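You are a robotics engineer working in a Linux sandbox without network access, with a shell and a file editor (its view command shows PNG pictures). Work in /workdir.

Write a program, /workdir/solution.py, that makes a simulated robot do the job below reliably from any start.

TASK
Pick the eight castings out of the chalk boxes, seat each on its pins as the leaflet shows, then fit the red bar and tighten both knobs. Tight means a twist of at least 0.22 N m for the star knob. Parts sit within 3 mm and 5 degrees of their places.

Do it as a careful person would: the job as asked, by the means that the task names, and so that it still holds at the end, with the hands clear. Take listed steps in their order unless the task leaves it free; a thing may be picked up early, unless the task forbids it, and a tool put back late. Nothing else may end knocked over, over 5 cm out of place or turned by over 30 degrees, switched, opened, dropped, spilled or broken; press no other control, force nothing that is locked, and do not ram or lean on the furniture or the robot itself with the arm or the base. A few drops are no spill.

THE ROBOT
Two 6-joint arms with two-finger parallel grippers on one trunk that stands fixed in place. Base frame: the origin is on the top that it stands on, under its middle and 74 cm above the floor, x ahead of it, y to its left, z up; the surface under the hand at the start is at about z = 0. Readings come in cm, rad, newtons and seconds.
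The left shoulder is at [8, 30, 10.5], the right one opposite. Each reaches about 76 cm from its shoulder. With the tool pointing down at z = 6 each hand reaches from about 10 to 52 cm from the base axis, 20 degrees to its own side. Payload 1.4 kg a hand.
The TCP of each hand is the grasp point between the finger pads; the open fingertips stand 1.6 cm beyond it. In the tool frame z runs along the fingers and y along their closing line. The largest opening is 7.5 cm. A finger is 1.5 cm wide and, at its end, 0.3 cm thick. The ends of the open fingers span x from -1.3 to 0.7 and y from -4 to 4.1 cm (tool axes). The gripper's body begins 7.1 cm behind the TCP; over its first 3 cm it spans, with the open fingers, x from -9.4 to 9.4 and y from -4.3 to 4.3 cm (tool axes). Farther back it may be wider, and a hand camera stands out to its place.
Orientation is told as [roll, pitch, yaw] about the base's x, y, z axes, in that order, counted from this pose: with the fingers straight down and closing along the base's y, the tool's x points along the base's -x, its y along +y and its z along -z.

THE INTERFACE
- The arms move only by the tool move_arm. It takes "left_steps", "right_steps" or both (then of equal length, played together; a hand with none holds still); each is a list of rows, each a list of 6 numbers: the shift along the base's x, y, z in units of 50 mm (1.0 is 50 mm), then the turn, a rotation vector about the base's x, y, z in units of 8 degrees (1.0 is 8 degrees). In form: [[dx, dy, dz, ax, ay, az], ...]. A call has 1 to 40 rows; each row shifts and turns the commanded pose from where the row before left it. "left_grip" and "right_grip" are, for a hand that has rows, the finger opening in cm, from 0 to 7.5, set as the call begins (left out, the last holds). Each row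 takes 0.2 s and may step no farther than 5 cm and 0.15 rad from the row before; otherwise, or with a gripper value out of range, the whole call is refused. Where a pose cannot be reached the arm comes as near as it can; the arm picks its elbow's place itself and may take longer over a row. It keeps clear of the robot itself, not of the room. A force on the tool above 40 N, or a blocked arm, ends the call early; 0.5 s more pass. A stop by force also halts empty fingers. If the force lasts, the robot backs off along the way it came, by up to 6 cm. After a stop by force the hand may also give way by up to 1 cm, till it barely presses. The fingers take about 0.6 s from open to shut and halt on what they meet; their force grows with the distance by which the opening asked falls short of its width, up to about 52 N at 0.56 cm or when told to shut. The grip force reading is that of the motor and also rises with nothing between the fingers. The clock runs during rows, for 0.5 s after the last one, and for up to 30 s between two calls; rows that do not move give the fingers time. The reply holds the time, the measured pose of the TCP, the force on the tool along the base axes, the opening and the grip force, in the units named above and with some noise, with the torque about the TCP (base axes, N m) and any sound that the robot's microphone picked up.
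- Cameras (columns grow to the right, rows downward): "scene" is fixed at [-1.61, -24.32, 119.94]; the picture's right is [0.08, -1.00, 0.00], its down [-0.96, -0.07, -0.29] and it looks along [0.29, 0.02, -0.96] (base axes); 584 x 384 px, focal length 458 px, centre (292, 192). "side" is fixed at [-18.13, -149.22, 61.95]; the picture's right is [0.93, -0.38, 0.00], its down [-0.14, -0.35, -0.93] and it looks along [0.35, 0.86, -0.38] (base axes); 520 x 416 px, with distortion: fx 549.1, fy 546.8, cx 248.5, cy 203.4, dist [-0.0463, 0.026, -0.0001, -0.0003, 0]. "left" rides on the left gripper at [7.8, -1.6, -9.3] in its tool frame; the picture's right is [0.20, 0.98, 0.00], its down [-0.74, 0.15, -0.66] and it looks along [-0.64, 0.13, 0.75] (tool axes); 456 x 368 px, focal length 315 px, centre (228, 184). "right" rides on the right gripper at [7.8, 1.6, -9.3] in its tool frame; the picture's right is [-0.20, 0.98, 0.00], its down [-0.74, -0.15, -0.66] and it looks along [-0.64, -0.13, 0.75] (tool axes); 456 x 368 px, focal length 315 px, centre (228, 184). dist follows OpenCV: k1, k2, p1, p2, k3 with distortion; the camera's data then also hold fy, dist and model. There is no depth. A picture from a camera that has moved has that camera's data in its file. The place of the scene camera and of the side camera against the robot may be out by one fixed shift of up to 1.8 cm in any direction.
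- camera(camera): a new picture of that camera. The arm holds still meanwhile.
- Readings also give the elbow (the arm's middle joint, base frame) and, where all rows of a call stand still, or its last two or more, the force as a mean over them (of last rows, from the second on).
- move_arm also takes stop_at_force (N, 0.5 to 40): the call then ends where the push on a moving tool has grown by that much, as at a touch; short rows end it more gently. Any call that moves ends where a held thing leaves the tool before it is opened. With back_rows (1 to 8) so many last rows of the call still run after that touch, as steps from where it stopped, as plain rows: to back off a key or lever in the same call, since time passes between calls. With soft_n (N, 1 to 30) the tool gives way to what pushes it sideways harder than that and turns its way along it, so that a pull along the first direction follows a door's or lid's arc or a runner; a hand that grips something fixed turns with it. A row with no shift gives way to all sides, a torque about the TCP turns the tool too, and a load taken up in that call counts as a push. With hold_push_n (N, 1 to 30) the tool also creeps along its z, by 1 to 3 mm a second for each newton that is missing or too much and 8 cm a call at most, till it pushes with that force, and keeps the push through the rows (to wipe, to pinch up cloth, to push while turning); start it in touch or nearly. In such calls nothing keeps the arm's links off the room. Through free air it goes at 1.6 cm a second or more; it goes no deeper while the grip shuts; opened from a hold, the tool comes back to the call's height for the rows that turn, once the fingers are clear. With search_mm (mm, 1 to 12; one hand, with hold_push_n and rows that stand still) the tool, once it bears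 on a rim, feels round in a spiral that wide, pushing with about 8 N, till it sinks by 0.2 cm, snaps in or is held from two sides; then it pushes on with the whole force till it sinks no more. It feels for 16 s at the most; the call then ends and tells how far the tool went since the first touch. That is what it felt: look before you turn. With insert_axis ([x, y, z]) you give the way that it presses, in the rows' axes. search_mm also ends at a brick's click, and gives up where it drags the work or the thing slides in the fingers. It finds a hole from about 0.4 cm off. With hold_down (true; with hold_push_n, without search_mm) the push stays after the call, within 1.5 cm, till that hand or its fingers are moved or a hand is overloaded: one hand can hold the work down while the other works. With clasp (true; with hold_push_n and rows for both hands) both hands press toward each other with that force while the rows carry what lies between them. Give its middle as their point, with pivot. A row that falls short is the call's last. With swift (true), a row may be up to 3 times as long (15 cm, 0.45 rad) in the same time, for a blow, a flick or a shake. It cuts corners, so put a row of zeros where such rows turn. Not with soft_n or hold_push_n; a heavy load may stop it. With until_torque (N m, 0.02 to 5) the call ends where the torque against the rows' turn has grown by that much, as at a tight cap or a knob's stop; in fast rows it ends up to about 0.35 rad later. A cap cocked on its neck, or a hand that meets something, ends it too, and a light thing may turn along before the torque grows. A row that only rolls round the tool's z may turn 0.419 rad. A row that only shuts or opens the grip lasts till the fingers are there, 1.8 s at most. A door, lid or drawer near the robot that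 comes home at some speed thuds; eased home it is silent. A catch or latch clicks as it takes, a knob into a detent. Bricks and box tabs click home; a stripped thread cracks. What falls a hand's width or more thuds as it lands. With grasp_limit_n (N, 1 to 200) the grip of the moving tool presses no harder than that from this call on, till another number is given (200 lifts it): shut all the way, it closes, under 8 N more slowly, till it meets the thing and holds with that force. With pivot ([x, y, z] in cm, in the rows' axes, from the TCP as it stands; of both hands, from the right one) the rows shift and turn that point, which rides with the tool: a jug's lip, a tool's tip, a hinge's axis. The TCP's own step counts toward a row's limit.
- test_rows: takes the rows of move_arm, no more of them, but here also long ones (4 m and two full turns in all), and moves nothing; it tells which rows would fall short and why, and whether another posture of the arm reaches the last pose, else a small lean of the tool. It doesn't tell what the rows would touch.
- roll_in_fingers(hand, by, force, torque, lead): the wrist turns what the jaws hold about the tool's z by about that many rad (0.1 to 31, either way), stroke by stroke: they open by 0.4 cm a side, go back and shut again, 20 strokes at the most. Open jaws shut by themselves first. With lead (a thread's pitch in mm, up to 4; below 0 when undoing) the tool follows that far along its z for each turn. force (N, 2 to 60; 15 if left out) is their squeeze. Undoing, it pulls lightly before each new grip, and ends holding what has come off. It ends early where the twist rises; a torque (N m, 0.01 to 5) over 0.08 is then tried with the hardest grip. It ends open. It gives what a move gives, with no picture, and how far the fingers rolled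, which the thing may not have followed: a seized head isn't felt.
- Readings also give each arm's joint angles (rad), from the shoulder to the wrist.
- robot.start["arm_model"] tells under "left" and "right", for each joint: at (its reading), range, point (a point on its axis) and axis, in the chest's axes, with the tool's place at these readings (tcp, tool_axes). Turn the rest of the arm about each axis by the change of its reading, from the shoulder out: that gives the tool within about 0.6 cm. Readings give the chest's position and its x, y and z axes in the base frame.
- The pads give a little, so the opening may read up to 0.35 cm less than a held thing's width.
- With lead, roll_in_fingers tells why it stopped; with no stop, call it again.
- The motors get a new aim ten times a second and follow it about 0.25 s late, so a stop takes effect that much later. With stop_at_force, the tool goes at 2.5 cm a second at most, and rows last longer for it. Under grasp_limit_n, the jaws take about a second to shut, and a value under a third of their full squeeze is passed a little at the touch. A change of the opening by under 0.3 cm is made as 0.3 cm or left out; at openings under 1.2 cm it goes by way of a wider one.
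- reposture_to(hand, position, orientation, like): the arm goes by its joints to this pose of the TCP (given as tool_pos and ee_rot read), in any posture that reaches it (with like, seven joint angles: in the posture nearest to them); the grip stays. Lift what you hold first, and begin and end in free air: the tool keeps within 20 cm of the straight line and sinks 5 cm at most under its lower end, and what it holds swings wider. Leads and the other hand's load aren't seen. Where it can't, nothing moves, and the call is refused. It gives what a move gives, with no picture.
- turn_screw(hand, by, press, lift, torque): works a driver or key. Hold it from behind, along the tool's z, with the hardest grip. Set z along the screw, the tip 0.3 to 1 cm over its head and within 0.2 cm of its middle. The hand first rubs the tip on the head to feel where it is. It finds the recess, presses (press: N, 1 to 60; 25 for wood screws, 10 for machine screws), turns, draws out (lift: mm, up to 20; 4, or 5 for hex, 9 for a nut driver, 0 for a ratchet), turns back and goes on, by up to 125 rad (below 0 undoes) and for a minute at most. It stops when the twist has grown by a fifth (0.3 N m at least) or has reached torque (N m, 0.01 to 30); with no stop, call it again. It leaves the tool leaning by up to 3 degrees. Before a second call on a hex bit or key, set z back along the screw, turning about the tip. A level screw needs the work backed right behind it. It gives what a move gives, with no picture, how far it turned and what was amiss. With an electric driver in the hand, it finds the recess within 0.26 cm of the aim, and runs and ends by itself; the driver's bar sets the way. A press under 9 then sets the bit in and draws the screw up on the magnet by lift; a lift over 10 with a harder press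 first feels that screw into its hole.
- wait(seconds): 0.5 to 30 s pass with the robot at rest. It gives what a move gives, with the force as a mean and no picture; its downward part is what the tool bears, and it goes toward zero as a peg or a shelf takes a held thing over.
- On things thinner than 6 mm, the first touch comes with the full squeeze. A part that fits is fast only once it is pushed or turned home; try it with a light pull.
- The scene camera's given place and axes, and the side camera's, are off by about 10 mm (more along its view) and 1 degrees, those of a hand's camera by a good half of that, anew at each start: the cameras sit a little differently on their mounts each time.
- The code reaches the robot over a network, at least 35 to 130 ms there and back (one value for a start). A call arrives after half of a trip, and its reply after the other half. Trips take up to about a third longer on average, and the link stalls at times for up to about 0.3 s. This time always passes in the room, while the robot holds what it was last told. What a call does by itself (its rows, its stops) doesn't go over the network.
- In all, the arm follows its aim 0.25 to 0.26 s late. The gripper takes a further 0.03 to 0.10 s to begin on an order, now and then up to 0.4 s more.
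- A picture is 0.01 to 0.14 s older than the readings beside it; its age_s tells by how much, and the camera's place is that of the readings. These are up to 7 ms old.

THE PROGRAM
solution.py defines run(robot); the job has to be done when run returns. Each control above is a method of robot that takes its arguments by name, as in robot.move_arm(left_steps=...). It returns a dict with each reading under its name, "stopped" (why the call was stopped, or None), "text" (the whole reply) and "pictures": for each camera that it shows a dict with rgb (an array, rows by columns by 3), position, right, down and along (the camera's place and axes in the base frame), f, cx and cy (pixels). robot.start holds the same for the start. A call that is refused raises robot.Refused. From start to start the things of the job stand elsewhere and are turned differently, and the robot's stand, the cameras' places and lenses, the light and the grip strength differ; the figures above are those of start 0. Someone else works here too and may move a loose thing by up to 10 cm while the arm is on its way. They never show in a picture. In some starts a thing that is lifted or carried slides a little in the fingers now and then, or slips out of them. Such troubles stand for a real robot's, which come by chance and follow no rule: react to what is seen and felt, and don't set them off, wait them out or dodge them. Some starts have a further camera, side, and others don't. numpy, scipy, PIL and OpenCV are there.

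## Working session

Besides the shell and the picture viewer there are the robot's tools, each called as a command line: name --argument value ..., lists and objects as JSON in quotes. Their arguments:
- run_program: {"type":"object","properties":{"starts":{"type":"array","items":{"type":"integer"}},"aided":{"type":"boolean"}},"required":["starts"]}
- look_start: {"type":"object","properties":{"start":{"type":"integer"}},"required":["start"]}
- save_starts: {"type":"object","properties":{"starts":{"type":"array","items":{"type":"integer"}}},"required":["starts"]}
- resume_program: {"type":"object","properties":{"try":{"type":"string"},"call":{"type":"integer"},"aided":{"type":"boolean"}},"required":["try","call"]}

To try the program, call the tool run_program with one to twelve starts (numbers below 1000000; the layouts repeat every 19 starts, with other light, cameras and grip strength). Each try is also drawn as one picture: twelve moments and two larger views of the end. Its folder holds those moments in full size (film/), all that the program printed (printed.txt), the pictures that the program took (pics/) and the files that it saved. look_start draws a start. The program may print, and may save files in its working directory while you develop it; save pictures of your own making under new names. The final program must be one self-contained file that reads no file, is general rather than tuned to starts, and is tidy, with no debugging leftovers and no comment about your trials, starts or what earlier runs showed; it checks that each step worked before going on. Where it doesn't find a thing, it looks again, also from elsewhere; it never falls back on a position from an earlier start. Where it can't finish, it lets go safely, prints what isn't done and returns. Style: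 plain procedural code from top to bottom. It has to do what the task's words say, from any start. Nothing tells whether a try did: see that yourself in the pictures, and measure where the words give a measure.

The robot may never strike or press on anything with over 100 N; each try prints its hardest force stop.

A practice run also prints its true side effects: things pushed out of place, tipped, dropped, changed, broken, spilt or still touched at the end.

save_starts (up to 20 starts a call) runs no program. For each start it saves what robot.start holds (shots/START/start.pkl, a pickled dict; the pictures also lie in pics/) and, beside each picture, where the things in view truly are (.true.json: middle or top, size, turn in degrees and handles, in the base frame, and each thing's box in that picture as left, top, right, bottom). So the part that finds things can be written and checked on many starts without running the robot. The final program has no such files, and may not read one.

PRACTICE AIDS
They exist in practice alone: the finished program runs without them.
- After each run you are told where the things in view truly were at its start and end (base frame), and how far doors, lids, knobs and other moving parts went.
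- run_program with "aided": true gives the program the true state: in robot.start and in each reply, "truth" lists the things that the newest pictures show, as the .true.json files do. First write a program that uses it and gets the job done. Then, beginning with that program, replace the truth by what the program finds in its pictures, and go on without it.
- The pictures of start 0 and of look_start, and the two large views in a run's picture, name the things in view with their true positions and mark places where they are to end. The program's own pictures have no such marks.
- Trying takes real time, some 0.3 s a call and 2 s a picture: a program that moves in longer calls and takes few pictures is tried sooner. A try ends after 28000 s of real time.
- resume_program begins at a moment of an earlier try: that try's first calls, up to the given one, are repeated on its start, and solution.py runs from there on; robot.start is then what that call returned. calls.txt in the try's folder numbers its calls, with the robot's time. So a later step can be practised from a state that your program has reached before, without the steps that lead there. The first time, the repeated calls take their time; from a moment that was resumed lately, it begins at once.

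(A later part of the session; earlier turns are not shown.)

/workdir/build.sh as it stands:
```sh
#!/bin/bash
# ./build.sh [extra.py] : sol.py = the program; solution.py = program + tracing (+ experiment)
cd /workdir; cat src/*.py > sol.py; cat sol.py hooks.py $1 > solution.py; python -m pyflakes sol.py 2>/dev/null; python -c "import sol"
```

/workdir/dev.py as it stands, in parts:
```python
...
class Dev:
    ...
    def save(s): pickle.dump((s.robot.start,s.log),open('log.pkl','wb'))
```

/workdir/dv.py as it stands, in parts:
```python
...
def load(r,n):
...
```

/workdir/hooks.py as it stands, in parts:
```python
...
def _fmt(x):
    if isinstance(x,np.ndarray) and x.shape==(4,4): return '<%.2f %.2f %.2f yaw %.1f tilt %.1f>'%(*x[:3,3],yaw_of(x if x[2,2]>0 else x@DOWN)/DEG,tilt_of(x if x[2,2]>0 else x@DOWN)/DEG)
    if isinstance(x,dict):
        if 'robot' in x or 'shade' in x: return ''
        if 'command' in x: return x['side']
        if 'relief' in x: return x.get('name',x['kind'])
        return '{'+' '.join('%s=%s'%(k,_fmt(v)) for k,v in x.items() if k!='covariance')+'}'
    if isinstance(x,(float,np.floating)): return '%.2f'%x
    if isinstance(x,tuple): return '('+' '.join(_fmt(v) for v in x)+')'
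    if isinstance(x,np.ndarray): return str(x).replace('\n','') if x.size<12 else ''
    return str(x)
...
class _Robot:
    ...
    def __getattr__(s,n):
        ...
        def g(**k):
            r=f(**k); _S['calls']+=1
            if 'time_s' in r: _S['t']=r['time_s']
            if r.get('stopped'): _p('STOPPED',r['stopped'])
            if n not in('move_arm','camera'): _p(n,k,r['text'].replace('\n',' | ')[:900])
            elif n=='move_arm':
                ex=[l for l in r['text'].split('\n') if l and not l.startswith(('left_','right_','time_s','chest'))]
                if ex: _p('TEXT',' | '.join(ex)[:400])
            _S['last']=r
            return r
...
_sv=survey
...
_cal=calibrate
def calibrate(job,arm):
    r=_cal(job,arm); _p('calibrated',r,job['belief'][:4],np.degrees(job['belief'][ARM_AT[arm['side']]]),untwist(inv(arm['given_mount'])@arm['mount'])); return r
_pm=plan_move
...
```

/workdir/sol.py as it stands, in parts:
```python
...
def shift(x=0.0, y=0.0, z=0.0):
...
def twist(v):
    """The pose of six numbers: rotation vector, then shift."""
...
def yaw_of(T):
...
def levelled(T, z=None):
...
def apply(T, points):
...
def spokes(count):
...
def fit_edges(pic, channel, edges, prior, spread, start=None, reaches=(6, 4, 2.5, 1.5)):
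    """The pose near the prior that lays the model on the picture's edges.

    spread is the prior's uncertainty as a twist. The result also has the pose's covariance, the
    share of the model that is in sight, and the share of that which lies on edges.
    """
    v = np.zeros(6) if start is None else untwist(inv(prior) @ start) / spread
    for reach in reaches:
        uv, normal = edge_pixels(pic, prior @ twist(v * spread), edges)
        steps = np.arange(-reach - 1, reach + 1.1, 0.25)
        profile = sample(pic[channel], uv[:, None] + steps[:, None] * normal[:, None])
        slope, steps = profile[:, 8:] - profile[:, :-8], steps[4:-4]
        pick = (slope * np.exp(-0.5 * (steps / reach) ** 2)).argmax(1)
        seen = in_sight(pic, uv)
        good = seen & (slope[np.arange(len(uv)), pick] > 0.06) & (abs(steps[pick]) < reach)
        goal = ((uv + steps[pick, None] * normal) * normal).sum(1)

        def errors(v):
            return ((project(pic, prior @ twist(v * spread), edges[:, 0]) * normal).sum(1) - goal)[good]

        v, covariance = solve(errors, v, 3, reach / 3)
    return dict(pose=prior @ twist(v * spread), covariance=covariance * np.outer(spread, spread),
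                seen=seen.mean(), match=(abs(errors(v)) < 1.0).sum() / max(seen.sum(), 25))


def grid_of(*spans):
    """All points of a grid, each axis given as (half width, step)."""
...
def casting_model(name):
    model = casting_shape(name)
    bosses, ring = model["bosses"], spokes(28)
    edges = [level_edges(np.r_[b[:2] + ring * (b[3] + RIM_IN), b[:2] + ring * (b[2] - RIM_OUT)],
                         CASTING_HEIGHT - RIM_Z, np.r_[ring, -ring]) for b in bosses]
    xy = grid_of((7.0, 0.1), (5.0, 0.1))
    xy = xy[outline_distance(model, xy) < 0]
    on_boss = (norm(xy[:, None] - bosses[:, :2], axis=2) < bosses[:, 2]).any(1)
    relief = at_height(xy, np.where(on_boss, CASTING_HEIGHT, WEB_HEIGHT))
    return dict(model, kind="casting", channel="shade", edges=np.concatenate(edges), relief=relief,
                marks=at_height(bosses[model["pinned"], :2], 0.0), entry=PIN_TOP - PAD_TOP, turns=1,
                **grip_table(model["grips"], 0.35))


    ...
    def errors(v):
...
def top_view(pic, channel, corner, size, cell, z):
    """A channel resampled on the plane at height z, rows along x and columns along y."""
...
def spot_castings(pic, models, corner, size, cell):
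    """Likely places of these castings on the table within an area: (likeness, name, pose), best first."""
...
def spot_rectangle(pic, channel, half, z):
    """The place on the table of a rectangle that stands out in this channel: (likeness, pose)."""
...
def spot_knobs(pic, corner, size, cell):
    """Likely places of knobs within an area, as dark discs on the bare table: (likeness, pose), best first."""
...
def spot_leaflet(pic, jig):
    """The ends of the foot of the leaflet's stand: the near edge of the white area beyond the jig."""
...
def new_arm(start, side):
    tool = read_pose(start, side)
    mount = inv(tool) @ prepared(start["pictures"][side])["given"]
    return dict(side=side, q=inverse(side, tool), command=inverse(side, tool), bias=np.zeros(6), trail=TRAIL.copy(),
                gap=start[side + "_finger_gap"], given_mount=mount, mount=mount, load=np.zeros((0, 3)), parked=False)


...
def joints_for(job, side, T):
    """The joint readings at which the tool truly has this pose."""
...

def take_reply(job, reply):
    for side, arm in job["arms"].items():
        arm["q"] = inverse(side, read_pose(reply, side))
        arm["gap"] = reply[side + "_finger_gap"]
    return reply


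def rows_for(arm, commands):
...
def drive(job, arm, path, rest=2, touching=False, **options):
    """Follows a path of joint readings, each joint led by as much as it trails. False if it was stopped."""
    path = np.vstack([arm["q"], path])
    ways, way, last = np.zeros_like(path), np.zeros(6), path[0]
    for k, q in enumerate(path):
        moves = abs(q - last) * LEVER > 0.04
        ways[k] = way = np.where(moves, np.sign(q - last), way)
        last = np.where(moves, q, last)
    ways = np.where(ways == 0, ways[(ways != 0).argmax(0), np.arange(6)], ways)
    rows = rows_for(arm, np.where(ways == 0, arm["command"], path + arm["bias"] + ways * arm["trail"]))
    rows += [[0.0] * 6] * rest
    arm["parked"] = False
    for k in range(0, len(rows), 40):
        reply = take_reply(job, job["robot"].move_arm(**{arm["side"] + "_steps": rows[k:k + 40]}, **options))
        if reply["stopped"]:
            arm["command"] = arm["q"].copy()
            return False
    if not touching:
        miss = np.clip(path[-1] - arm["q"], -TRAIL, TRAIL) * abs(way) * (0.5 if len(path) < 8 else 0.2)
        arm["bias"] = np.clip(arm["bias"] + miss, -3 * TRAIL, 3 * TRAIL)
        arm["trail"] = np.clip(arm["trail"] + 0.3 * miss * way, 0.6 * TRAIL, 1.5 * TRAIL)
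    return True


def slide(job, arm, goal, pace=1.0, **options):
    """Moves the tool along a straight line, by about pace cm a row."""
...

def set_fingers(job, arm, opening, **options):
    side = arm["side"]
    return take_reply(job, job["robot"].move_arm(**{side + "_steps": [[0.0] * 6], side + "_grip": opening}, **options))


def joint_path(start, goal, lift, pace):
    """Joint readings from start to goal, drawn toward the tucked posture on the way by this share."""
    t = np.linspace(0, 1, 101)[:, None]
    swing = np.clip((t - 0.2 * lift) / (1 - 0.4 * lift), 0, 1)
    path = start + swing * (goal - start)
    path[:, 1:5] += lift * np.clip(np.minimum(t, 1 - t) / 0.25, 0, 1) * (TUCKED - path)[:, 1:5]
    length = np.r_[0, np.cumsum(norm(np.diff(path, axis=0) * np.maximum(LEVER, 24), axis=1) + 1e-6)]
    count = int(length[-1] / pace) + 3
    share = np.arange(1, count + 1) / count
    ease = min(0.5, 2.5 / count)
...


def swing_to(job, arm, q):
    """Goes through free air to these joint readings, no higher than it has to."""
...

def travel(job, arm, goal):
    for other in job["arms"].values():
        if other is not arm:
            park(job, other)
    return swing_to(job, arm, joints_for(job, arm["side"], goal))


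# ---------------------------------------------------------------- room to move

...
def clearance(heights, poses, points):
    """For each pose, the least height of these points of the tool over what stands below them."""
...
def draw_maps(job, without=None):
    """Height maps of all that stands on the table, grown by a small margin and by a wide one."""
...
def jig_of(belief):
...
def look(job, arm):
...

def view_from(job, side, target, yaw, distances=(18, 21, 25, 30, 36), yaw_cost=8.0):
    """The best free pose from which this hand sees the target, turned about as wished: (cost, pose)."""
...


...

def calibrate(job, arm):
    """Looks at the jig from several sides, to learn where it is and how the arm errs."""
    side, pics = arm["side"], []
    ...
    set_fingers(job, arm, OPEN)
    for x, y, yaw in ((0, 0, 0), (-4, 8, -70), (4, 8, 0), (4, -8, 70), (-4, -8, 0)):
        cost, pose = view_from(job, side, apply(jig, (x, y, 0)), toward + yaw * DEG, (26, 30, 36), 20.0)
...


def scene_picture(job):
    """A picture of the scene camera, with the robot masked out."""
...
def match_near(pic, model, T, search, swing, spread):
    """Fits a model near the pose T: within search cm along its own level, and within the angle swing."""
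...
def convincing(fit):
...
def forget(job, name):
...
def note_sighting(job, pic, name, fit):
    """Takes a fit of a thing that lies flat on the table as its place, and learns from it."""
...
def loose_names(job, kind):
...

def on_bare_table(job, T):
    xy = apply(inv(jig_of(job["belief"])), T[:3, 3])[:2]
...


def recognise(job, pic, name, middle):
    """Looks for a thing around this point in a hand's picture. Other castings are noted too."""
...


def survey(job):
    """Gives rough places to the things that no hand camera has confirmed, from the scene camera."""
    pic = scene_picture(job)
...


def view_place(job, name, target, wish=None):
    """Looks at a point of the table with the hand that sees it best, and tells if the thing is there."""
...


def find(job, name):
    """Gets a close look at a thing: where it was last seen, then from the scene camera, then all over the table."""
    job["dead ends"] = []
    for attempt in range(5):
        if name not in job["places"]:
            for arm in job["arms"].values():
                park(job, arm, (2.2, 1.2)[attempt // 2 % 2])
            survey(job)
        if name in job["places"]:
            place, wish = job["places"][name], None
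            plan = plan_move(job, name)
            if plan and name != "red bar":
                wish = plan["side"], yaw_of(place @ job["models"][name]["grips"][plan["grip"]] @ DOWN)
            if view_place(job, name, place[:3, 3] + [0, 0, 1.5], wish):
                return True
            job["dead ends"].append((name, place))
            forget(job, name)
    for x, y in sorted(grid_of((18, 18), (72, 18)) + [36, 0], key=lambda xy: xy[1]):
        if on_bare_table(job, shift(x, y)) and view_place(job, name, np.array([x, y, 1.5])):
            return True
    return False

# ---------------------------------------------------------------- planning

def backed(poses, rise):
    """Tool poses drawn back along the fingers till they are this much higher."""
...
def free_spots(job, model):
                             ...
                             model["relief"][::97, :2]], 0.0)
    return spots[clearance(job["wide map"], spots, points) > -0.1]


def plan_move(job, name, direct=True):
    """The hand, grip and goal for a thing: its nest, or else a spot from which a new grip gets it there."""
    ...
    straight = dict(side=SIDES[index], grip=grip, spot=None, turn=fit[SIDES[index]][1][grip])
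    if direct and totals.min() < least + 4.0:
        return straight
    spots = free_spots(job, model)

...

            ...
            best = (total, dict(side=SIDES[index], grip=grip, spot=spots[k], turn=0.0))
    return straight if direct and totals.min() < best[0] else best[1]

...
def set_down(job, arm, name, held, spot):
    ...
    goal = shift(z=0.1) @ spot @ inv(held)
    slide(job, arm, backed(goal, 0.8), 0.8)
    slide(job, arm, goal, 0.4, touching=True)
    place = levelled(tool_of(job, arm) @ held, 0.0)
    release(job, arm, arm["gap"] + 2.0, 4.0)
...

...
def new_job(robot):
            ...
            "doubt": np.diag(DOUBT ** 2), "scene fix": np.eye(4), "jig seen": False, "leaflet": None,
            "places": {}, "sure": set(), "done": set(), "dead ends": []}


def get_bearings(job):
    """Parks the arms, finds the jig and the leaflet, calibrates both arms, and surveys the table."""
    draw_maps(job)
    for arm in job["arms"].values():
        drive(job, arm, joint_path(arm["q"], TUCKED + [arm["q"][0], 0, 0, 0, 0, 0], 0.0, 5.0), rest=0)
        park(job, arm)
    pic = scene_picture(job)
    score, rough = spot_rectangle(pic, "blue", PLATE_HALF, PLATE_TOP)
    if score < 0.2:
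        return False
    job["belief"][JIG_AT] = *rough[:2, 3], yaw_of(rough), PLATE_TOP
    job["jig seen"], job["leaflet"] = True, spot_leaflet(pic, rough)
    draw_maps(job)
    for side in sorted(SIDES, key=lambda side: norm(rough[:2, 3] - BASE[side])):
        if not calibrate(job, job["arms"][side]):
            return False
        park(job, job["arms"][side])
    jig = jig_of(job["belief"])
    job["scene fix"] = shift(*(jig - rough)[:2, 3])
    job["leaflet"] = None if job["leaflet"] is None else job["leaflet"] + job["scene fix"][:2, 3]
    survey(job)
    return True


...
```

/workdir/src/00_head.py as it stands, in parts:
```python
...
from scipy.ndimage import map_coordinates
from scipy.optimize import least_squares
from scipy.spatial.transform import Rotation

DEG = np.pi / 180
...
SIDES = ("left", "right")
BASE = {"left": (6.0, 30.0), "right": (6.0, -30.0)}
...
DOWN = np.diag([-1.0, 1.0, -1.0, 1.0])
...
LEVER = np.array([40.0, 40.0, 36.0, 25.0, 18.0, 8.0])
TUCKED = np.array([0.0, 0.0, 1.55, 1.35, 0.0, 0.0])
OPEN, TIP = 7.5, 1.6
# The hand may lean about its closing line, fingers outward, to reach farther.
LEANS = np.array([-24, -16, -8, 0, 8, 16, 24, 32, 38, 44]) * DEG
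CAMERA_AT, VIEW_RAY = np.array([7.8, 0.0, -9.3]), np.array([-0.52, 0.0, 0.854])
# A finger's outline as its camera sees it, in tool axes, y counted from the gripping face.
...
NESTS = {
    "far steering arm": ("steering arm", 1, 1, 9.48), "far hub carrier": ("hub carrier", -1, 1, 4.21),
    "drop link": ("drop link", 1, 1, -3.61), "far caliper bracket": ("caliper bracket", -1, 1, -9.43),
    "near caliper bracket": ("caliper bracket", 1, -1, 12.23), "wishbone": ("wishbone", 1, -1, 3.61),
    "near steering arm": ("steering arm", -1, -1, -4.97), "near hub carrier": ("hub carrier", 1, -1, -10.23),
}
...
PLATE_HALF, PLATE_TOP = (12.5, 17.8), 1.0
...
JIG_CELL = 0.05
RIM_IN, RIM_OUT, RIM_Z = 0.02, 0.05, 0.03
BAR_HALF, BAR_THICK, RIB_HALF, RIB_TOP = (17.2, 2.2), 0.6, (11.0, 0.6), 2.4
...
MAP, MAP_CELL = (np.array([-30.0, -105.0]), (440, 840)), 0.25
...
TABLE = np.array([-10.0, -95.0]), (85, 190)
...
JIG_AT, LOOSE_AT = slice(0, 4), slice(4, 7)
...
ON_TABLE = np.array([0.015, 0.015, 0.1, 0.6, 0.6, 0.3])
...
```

View /workdir/v/a.png

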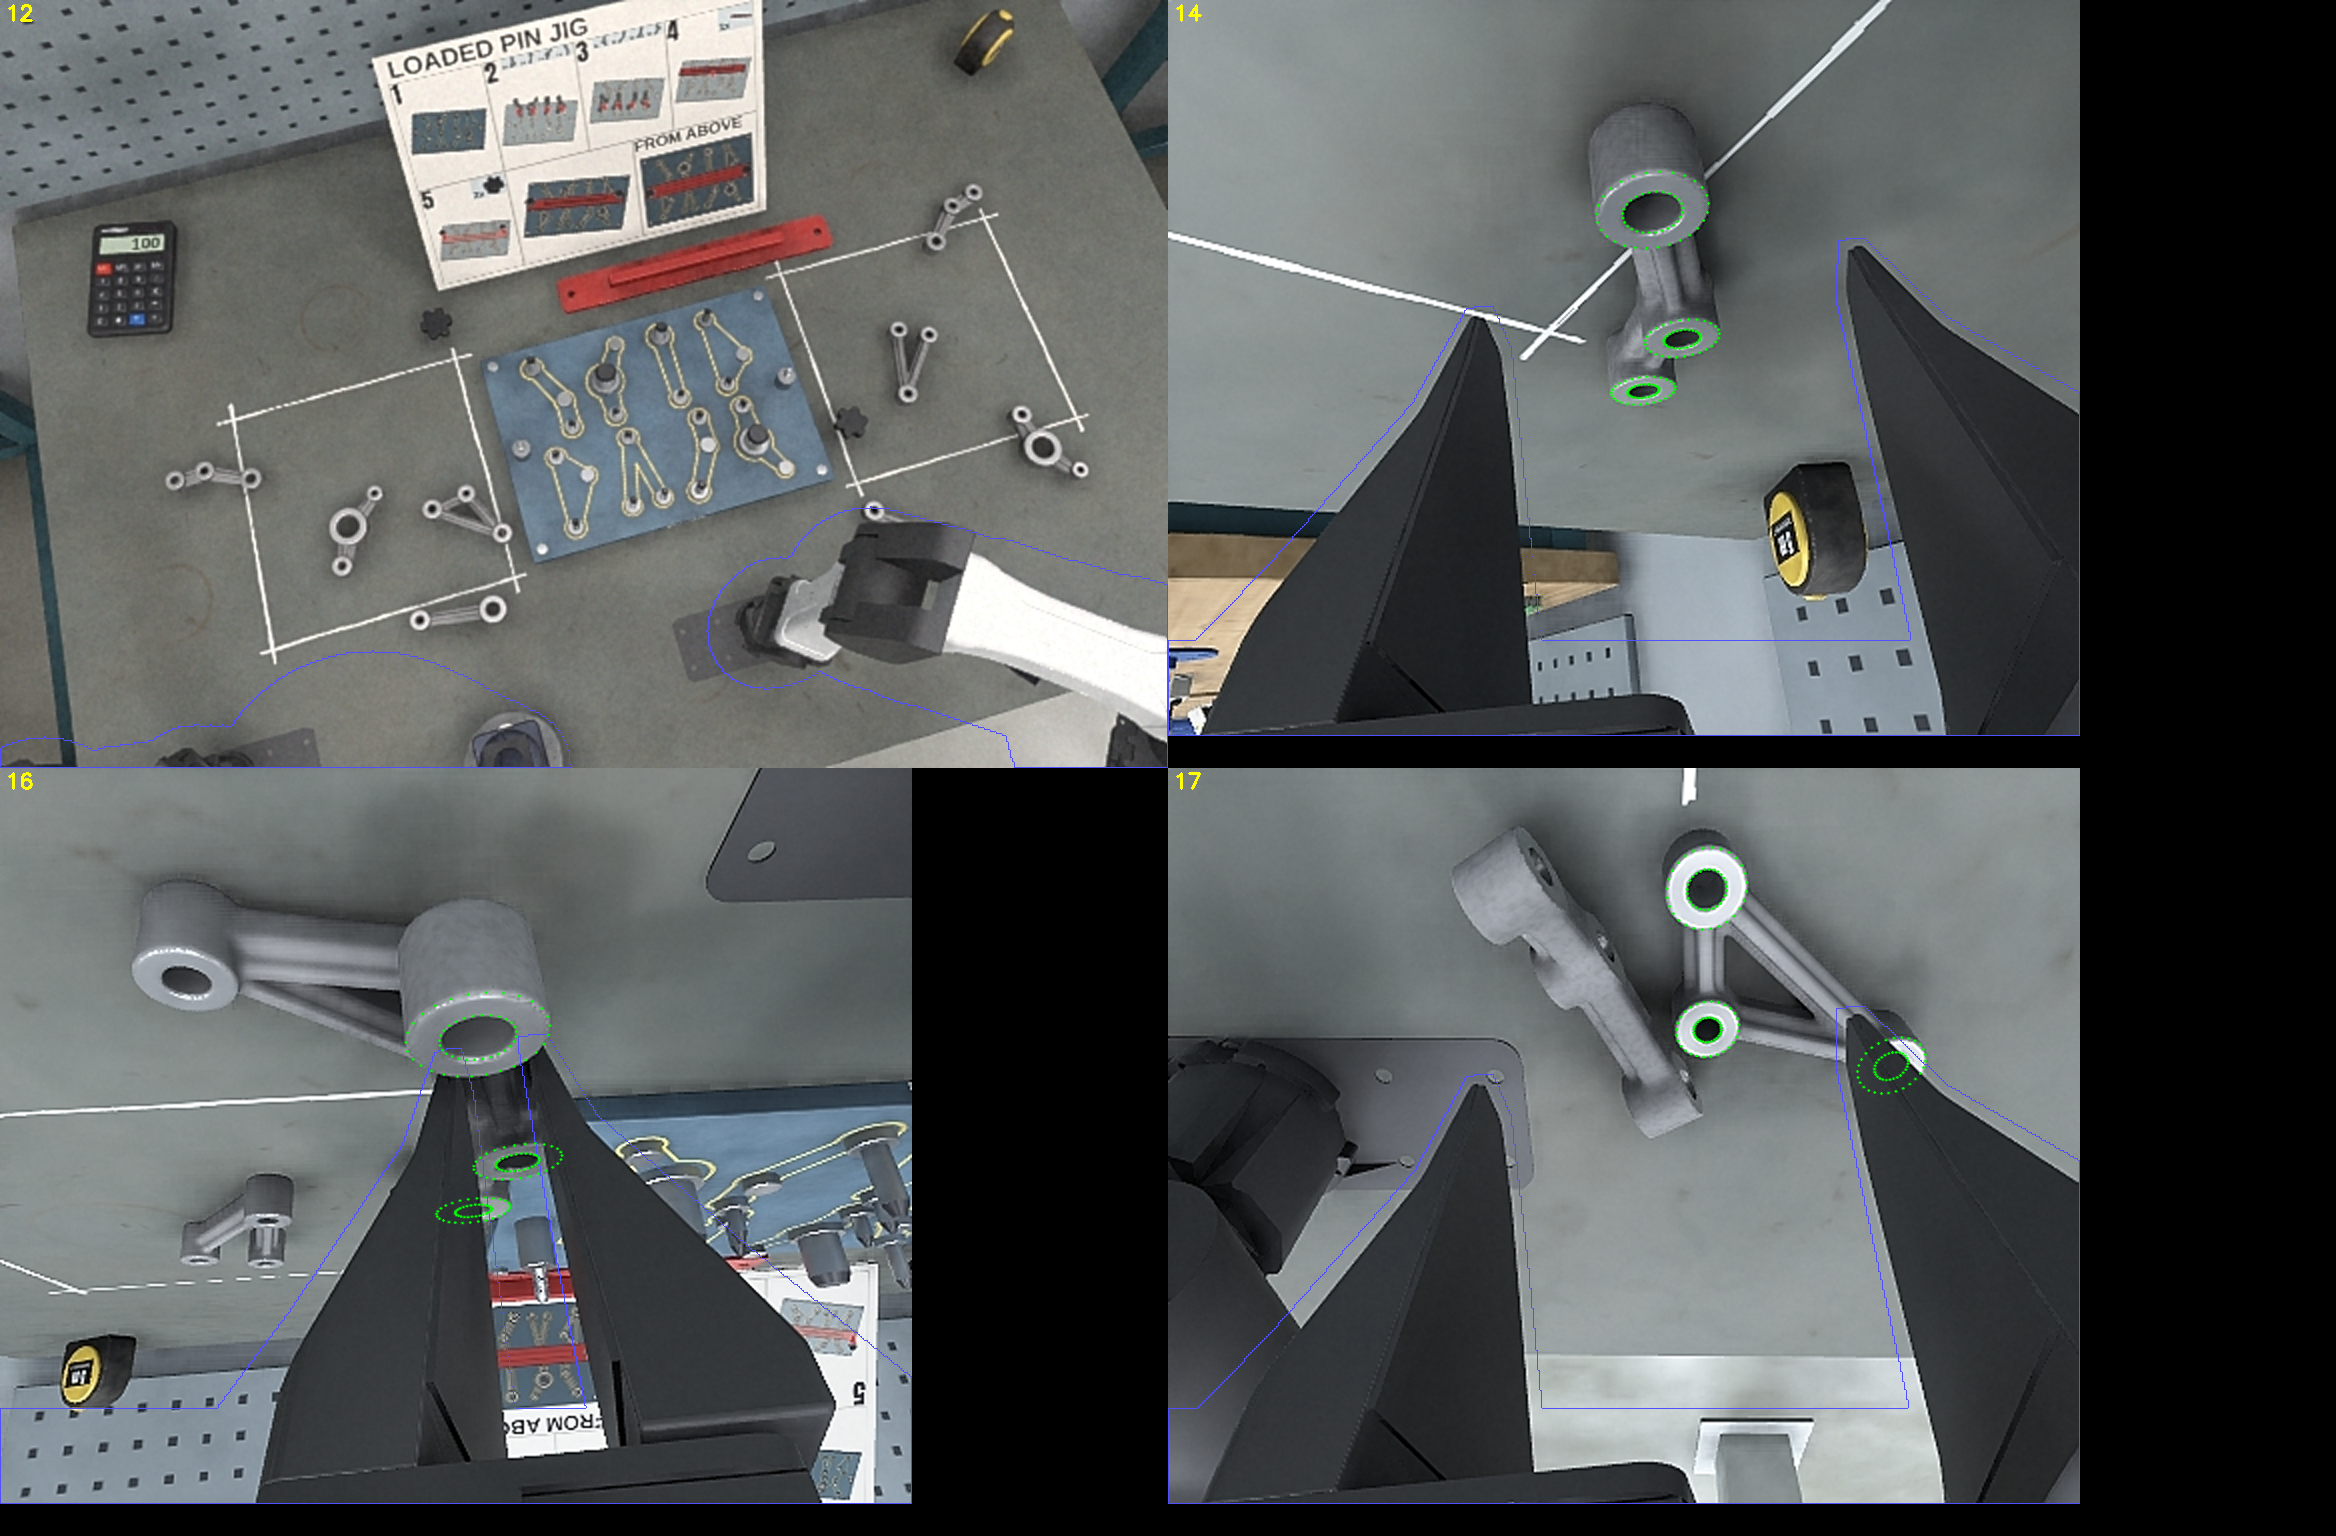

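```bash
cd /workdir
python - <<'E'
def sub(p,*pairs):
    p='/workdir/src/'+p; s=open(p).read()
    for a,b in zip(pairs[::2],pairs[1::2]):
        assert a in s,(p,a); s=s.replace(a,b)
    open(p,'w').write(s)
open('/workdir/ed.py','w').write('''def sub(p,*pairs):
    p='/workdir/src/'+p; s=open(p).read()
    for a,b in zip(pairs[::2],pairs[1::2]):
        assert a in s,(p,a); s=s.replace(a,b)
    open(p,'w').write(s)
def func(p,name,new):
    import re
    p='/workdir/src/'+p; s=open(p).read()
    m=re.search(r'^def %s\\(.*?(?=^def |^# -----|\\Z)'%name,s,re.S|re.M); assert m,(p,name)
    tail=s[m.end():]
    s=s[:m.start()]+(new.strip('\\n')+('\\n\\n\\n' if tail else '\\n') if new else '')+tail
    open(p,'w').write(s)
''')
import sys; sys.path.insert(0,'/workdir')
from ed import *
sub('00_head.py','''TUCKED = np.array([0.0, 0.0, 1.55, 1.35, 0.0, 0.0])
''','''# Postures of the left arm: drawn in, turned out of the other's way, and out of the scene camera's view.
TUCKED = np.array([0.0, 0.0, 1.55, 1.35, 0.0, 0.0])
ASIDE = np.array([1.1, 0.0, 1.55, 1.35, 0.0, 0.0])
AWAY = np.array([2.45, 0.5, 1.2, 1.2, 0.0, 0.0])
''',"np.array([-0.52, 0.0, 0.854])","np.array([-0.49, 0.0, 0.872])")
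sub('20_edges.py','''    return dict(pose=prior @ twist(v * spread), covariance=covariance * np.outer(spread, spread),
                seen=seen.mean(), match=(abs(errors(v)) < 1.0).sum() / max(seen.sum(), 25))''','''    good[good] = abs(errors(v)) < 1.0
    return dict(pose=prior @ twist(v * spread), covariance=covariance * np.outer(spread, spread),
                good=good, seen=seen.mean(), match=good.sum() / max(seen.sum(), 25))''')
sub('50_arm.py',''', load=np.zeros((0, 3)), parked=False)''',''', load=np.zeros((0, 3)))''','''    arm["parked"] = False
''','','''        arm["gap"] = reply[side + "_finger_gap"]
''','''        arm["gap"] = reply[side + "_finger_gap"]
        if reply["stopped"] and side == moved["side"]:
            arm["command"] = arm["q"].copy()
''','def take_reply(job, reply):','def take_reply(job, moved, reply):','''        reply = take_reply(job, job["robot"].move_arm(**{arm["side"] + "_steps": rows[k:k + 40]}, **options))
        if reply["stopped"]:
            arm["command"] = arm["q"].copy()
            return False
''','''        reply = job["robot"].move_arm(**{arm["side"] + "_steps": rows[k:k + 40]}, **options)
        if take_reply(job, arm, reply)["stopped"]:
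            return False
''','np.maximum(LEVER, 24)','np.maximum(LEVER, 37)')
func('50_arm.py','set_fingers','''
def set_fingers(job, arm, opening, **options):
    options.update({arm["side"] + "_steps": [[0.0] * 6], arm["side"] + "_grip": float(opening)})
    return take_reply(job, arm, job["robot"].move_arm(**options))
''')
func('50_arm.py','park','''
def park(job, arm, posture):
    q = posture * [np.sign(BASE[arm["side"]][1]), 1, 1, 1, 1, 1]
    if abs(arm["q"] - q)[:4].max() > 0.15:
        swing_to(job, arm, np.r_[q[:5], np.clip(arm["q"][5], -1, 1)])
''')
func('50_arm.py','travel','''
def travel(job, arm, goal):
    """Takes the tool to a pose in free air, once the other arm is out of its way."""
    for other in job["arms"].values():
        if other is not arm and other["q"][0] * np.sign(BASE[other["side"]][1]) < ASIDE[0] - 0.2:
            park(job, other, ASIDE)
    return swing_to(job, arm, joints_for(job, arm["side"], goal))
''')
sub('60_see.py','''def calibrate(job, arm):''','''def calibrate(job, arm, views):''','(-4, -8, 0)):','(-4, -8, 0))[:views]:','((0, 0, 0), (-4, 8, -70), (4, 8, 0), (4, -8, 70),','((0, 0, 0), (-4, 8, -70), (4, -8, 70), (4, 8, 0),',
'distances=(18, 21, 25, 30, 36), yaw_cost=8.0','distances, yaw_cost')
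s=open('/workdir/src/60_see.py').read()
s+='''

def note_bare_table(job, pic):
    """Notes which cells of the map show nothing but the table, or chalk on it."""
    view, visible = top_view(pic, "shade", MAP[0], np.multiply(MAP[1], MAP_CELL), MAP_CELL, 0.5)
    even = cv2.morphologyEx(view, cv2.MORPH_OPEN, np.ones((5, 5), np.uint8))
    level = np.clip((even - np.median(even[visible])) * 100 + 128, 0, 255).astype(np.uint8)
    odd = abs(level.astype(int) - cv2.medianBlur(level, 61)) > 16
    odd |= top_view(pic, "red", MAP[0], np.multiply(MAP[1], MAP_CELL), MAP_CELL, 0.5)[0] > 0.3
    job["bare"][visible] = cv2.dilate(odd.astype(np.uint8), np.ones((9, 9), np.uint8))[visible] == 0
'''
open('/workdir/src/60_see.py','w').write(s)
func('65_things.py','claim','''
def overlap(job, name, T, other, U):
    """Whether two things at these poses would stand on the same ground."""
    if norm(T[:2, 3] - U[:2, 3]) > 24:
        return False
    a, b = (apply(pose, job["models"][n]["relief"][::7])[:, :2] for n, pose in ((name, T), (other, U)))
    near = cdist(a, b) < 0.3
    return max(near.any(0).mean(), near.any(1).mean()) > 0.12


def claim(job, name, T):
    """Notes where a thing lies; whatever else was thought to lie there doesn't."""
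    for other, place in list(job["places"].items()):
        if other != name and other not in job["done"] and overlap(job, name, T, other, place):
            forget(job, other)
    job["places"][name] = T
    job["sure"].add(name)
''')
sub('00_head.py','from scipy.optimize import least_squares\n','from scipy.spatial.distance import cdist\n')
func('65_things.py','on_bare_table','''
def beside_jig(job, T):
    """Whether this place is on the table, off the jig and within the arms' range."""
    xy = apply(inv(jig_of(job["belief"])), T[:3, 3])[:2]
    return (abs(xy) > PLATE_HALF).any() and min(norm(T[:2, 3] - BASE[side]) for side in SIDES) < 72
''')
func('65_things.py','recognise','''
def recognise(job, pic, name, middle, half):
    """Looks for a thing around this point in a hand's picture. Other castings are noted too."""
    model, corner, size, cell = job["models"][name], middle[:2] - half, (2 * half, 2 * half), half / 100
    if model["kind"] == "casting":
        spots = spot_castings(pic, [job["models"][n] for n in loose_names(job, "casting")], corner, size, cell)
        distinct = []
        for score, other, T in spots:
            if score > 0.25 and not any(n == other and norm(U - T) < 1 for n, U in distinct):
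                distinct.append((other, T))
        fits = [(other, match_near(pic, job["models"][other], T, 0.25, 0, ON_TABLE)) for other, T in distinct[:16]]
        fits = [(other, fit) for other, fit in fits if fit["good"].reshape(-1, 2 * RING_POINTS).mean(1).min() > 0.5]
    elif model["kind"] == "knob":
        fits = [(name, match_near(pic, model, T, 0.8, 30 * DEG, ON_TABLE)) for _, T in spot_knobs(pic, corner, size, cell)]
    else:
        T = spot_rectangle(pic, "red", BAR_HALF, 1.0)[1]
        fits = [(name, match_near(pic, model, T, 3.0, 4 * DEG, ON_TABLE))]
    taken = {}
    for other, fit in sorted(fits, key=lambda entry: -entry[1]["match"]):
        T = fit["pose"]
        if (convincing(fit) and fit["seen"] > 0.55 and other not in taken and beside_jig(job, T) and abs(T[2, 3]) < 1.0
                and not any(overlap(job, other, T, n, U["pose"]) for n, U in taken.items())):
            taken[other] = fit
            claim(job, other, levelled(T, 0.0))
    if name in taken:
        note_sighting(job, pic, name, taken[name])
    return name in taken
''')
sub('30_models.py','spokes(28)','spokes(RING_POINTS)')
sub('00_head.py','RIM_IN, RIM_OUT, RIM_Z = 0.02, 0.05, 0.03','RIM_IN, RIM_OUT, RIM_Z, RING_POINTS = 0.01, 0.04, 0.03, 28')
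func('65_things.py','survey','''
def survey(job, pic):
    """Gives rough places to the things that no hand camera has confirmed, from a scene picture."""
    note_bare_table(job, pic)
    wanted = [name for name in job["models"] if name not in job["sure"]]
    spots = spot_castings(pic, [job["models"][name] for name in wanted if name in NESTS], *TABLE, 0.2)
    if "red bar" in wanted:
        score, T = spot_rectangle(pic, "red", BAR_HALF, 1.0)
        spots.append((score, "red bar", T))
    for score, T in spot_knobs(pic, *TABLE, 0.2):
        left = T[1, 3] > job["belief"][JIG_AT][1]
        spots += [(min(score, 0.7) - 0.02 * (left != (name == "left knob")), name, T)
                  for name in wanted if job["models"][name]["kind"] == "knob"]
    for name in wanted:
        forget(job, name)
    for score, name, T in sorted(spots, key=lambda entry: -entry[0]):
        if (score > 0.45 and name not in job["places"] and beside_jig(job, T)
                and not any(overlap(job, name, T, other, U) for other, U in job["places"].items())
                and not any(other == name and norm(T[:2, 3] - U[:2, 3]) < 3 for other, U in job["dead ends"])):
            job["places"][name] = T
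    draw_maps(job)
''')
func('65_things.py','view_place','''
def view_place(job, name, target, wide, wish=None):
    """Looks at a point of the table with the hand that sees it best, and tells if the thing is there."""
    draw_maps(job)
    options = []
    for side in SIDES:
        wished = wish is not None and wish[0] == side
        yaw = wish[1] if wished else np.arctan2(target[1] - BASE[side][1], target[0] - BASE[side][0])
        cost, pose = view_from(job, side, target, yaw, (30, 33, 36, 40) if wide else (20, 23, 26, 30, 36), 3.0)
        options.append((cost - 6 * wished, side, pose))
    cost, side, pose = min(options, key=lambda option: option[0])
    if not np.isfinite(cost):
        return False
    arm = job["arms"][side]
    if arm["gap"] < OPEN - 0.5:
        set_fingers(job, arm, OPEN)
    return travel(job, arm, pose) and recognise(job, look(job, arm), name, target, 17 if wide else 12)
''')
func('65_things.py','find','''
def find(job, name):
    """Gets a close look at a thing: where it was last seen, then by the scene camera, then all over the table."""
    job["dead ends"] = []
    for attempt in range(4):
        if name not in job["places"]:
            for arm in job["arms"].values():
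                park(job, arm, (AWAY, ASIDE)[attempt == 2])
            survey(job, scene_picture(job))
        if name in job["places"]:
            place, wish = job["places"][name], None
            plan = plan_move(job, name, ferry=False)
            if plan and name != "red bar":
                wish = plan["side"], yaw_of(place @ job["models"][name]["grips"][plan["grip"]] @ DOWN)
            for wide in (name == "red bar", True):
                if name in job["places"] and view_place(job, name, place[:3, 3] + [0, 0, 1.5], wide, wish):
                    return True
                wish = None
            job["dead ends"].append((name, place))
            forget(job, name)
    for x, y in sorted(grid_of((18, 18), (72, 18)) + [32, 0], key=lambda xy: xy[1]):
        if beside_jig(job, shift(x, y)) and view_place(job, name, np.array([x, y, 1.5]), True):
            return True
    return False
''')
sub('70_plan.py','def plan_move(job, name, direct=True):','def plan_move(job, name, ferry=True):','''    if direct and totals.min() < least + 4.0:
        return straight
''','''    if totals.min() < least + 4.0:
        return straight
    if not ferry:
        return None
    note_bare_table(job, scene_picture(job))
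''','straight if direct and totals.min() < best[0]','straight if totals.min() < best[0]','''    return spots[clearance(job["wide map"], spots, points) > -0.1]''','''    return spots[clearance(job["wide map"] + ~job["bare"], spots, points) > -0.1]''')
sub('80_handle.py','''    slide(job, arm, backed(goal, 0.8), 0.8)
    slide(job, arm, goal, 0.4, touching=True)
    place''','''    for rise in (1.4, 0.0):
        slide(job, arm, backed(goal, rise), 0.5, touching=not rise)
    place''')
sub('90_run.py','"dead ends": []}','"dead ends": [], "bare": np.zeros(MAP[1], bool)}')
func('90_run.py','get_bearings','''
def get_bearings(job):
    """Parks the arms, finds the jig and the leaflet, calibrates both arms, and surveys the table."""
    draw_maps(job)
    for arm in job["arms"].values():
        drive(job, arm, joint_path(arm["q"], TUCKED + [arm["q"][0], 0, 0, 0, 0, 0], 0.0, 5.0), rest=0)
        park(job, arm, AWAY)
    pic = scene_picture(job)
    score, rough = spot_rectangle(pic, "blue", PLATE_HALF, PLATE_TOP)
    if score < 0.2:
        return False
    job["belief"][JIG_AT] = *rough[:2, 3], yaw_of(rough), PLATE_TOP
    job["jig seen"], job["leaflet"] = True, spot_leaflet(pic, rough)
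    draw_maps(job)
    for side in sorted(SIDES, key=lambda side: -norm(rough[:2, 3] - BASE[side])):
        if not calibrate(job, job["arms"][side], 5 if norm(rough[:2, 3] - BASE[side]) < 48 else 3):
            return False
    job["scene fix"] = shift(*(jig_of(job["belief"]) - rough)[:2, 3])
    pic["pose"] = job["scene fix"] @ pic["given"]
    job["leaflet"] = spot_leaflet(pic, jig_of(job["belief"]))
    survey(job, pic)
    return True
''')
s=open('/workdir/hooks.py').read()
s=s.replace("def survey(job):\n    _sv(job)","def survey(job,pic):\n    _sv(job,pic)").replace("def calibrate(job,arm):\n    r=_cal(job,arm)","def calibrate(job,arm,n):\n    r=_cal(job,arm,n)").replace("if k!='covariance'","if k not in('covariance','good')").replace("l.startswith(('left_','right_','time_s','chest'))","l.startswith(('left_','right_','time_s','chest','left joints','right joints','stops so far'))")
open('/workdir/hooks.py','w').write(s)
E
./build.sh; cat > a4.py <<'E'
from dv import *
p=load(6,12); job={'bare':np.zeros(MAP[1],bool)}; note_bare_table(job,p)
v=top_view(p,'colour',MAP[0],np.multiply(MAP[1],MAP_CELL),MAP_CELL,.5)[0].astype(np.uint8); v[~job['bare'],0]=220
save('a',cv2.resize(v[::-1,::-1],None,fx=2,fy=2))
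print([(round(float(c),2),T[:2,3]) for c,T in spot_knobs(p,*TABLE,.2)])
E
python a4.py
```

```text
[(0.9, array([ 59.2, -95. ])), (0.89, array([ 50.8, -95. ])), (0.86, array([50.2, -3.2])), (0.78, array([ 55., -95.])), (0.67, array([ 25.4, -46.8]))]
```

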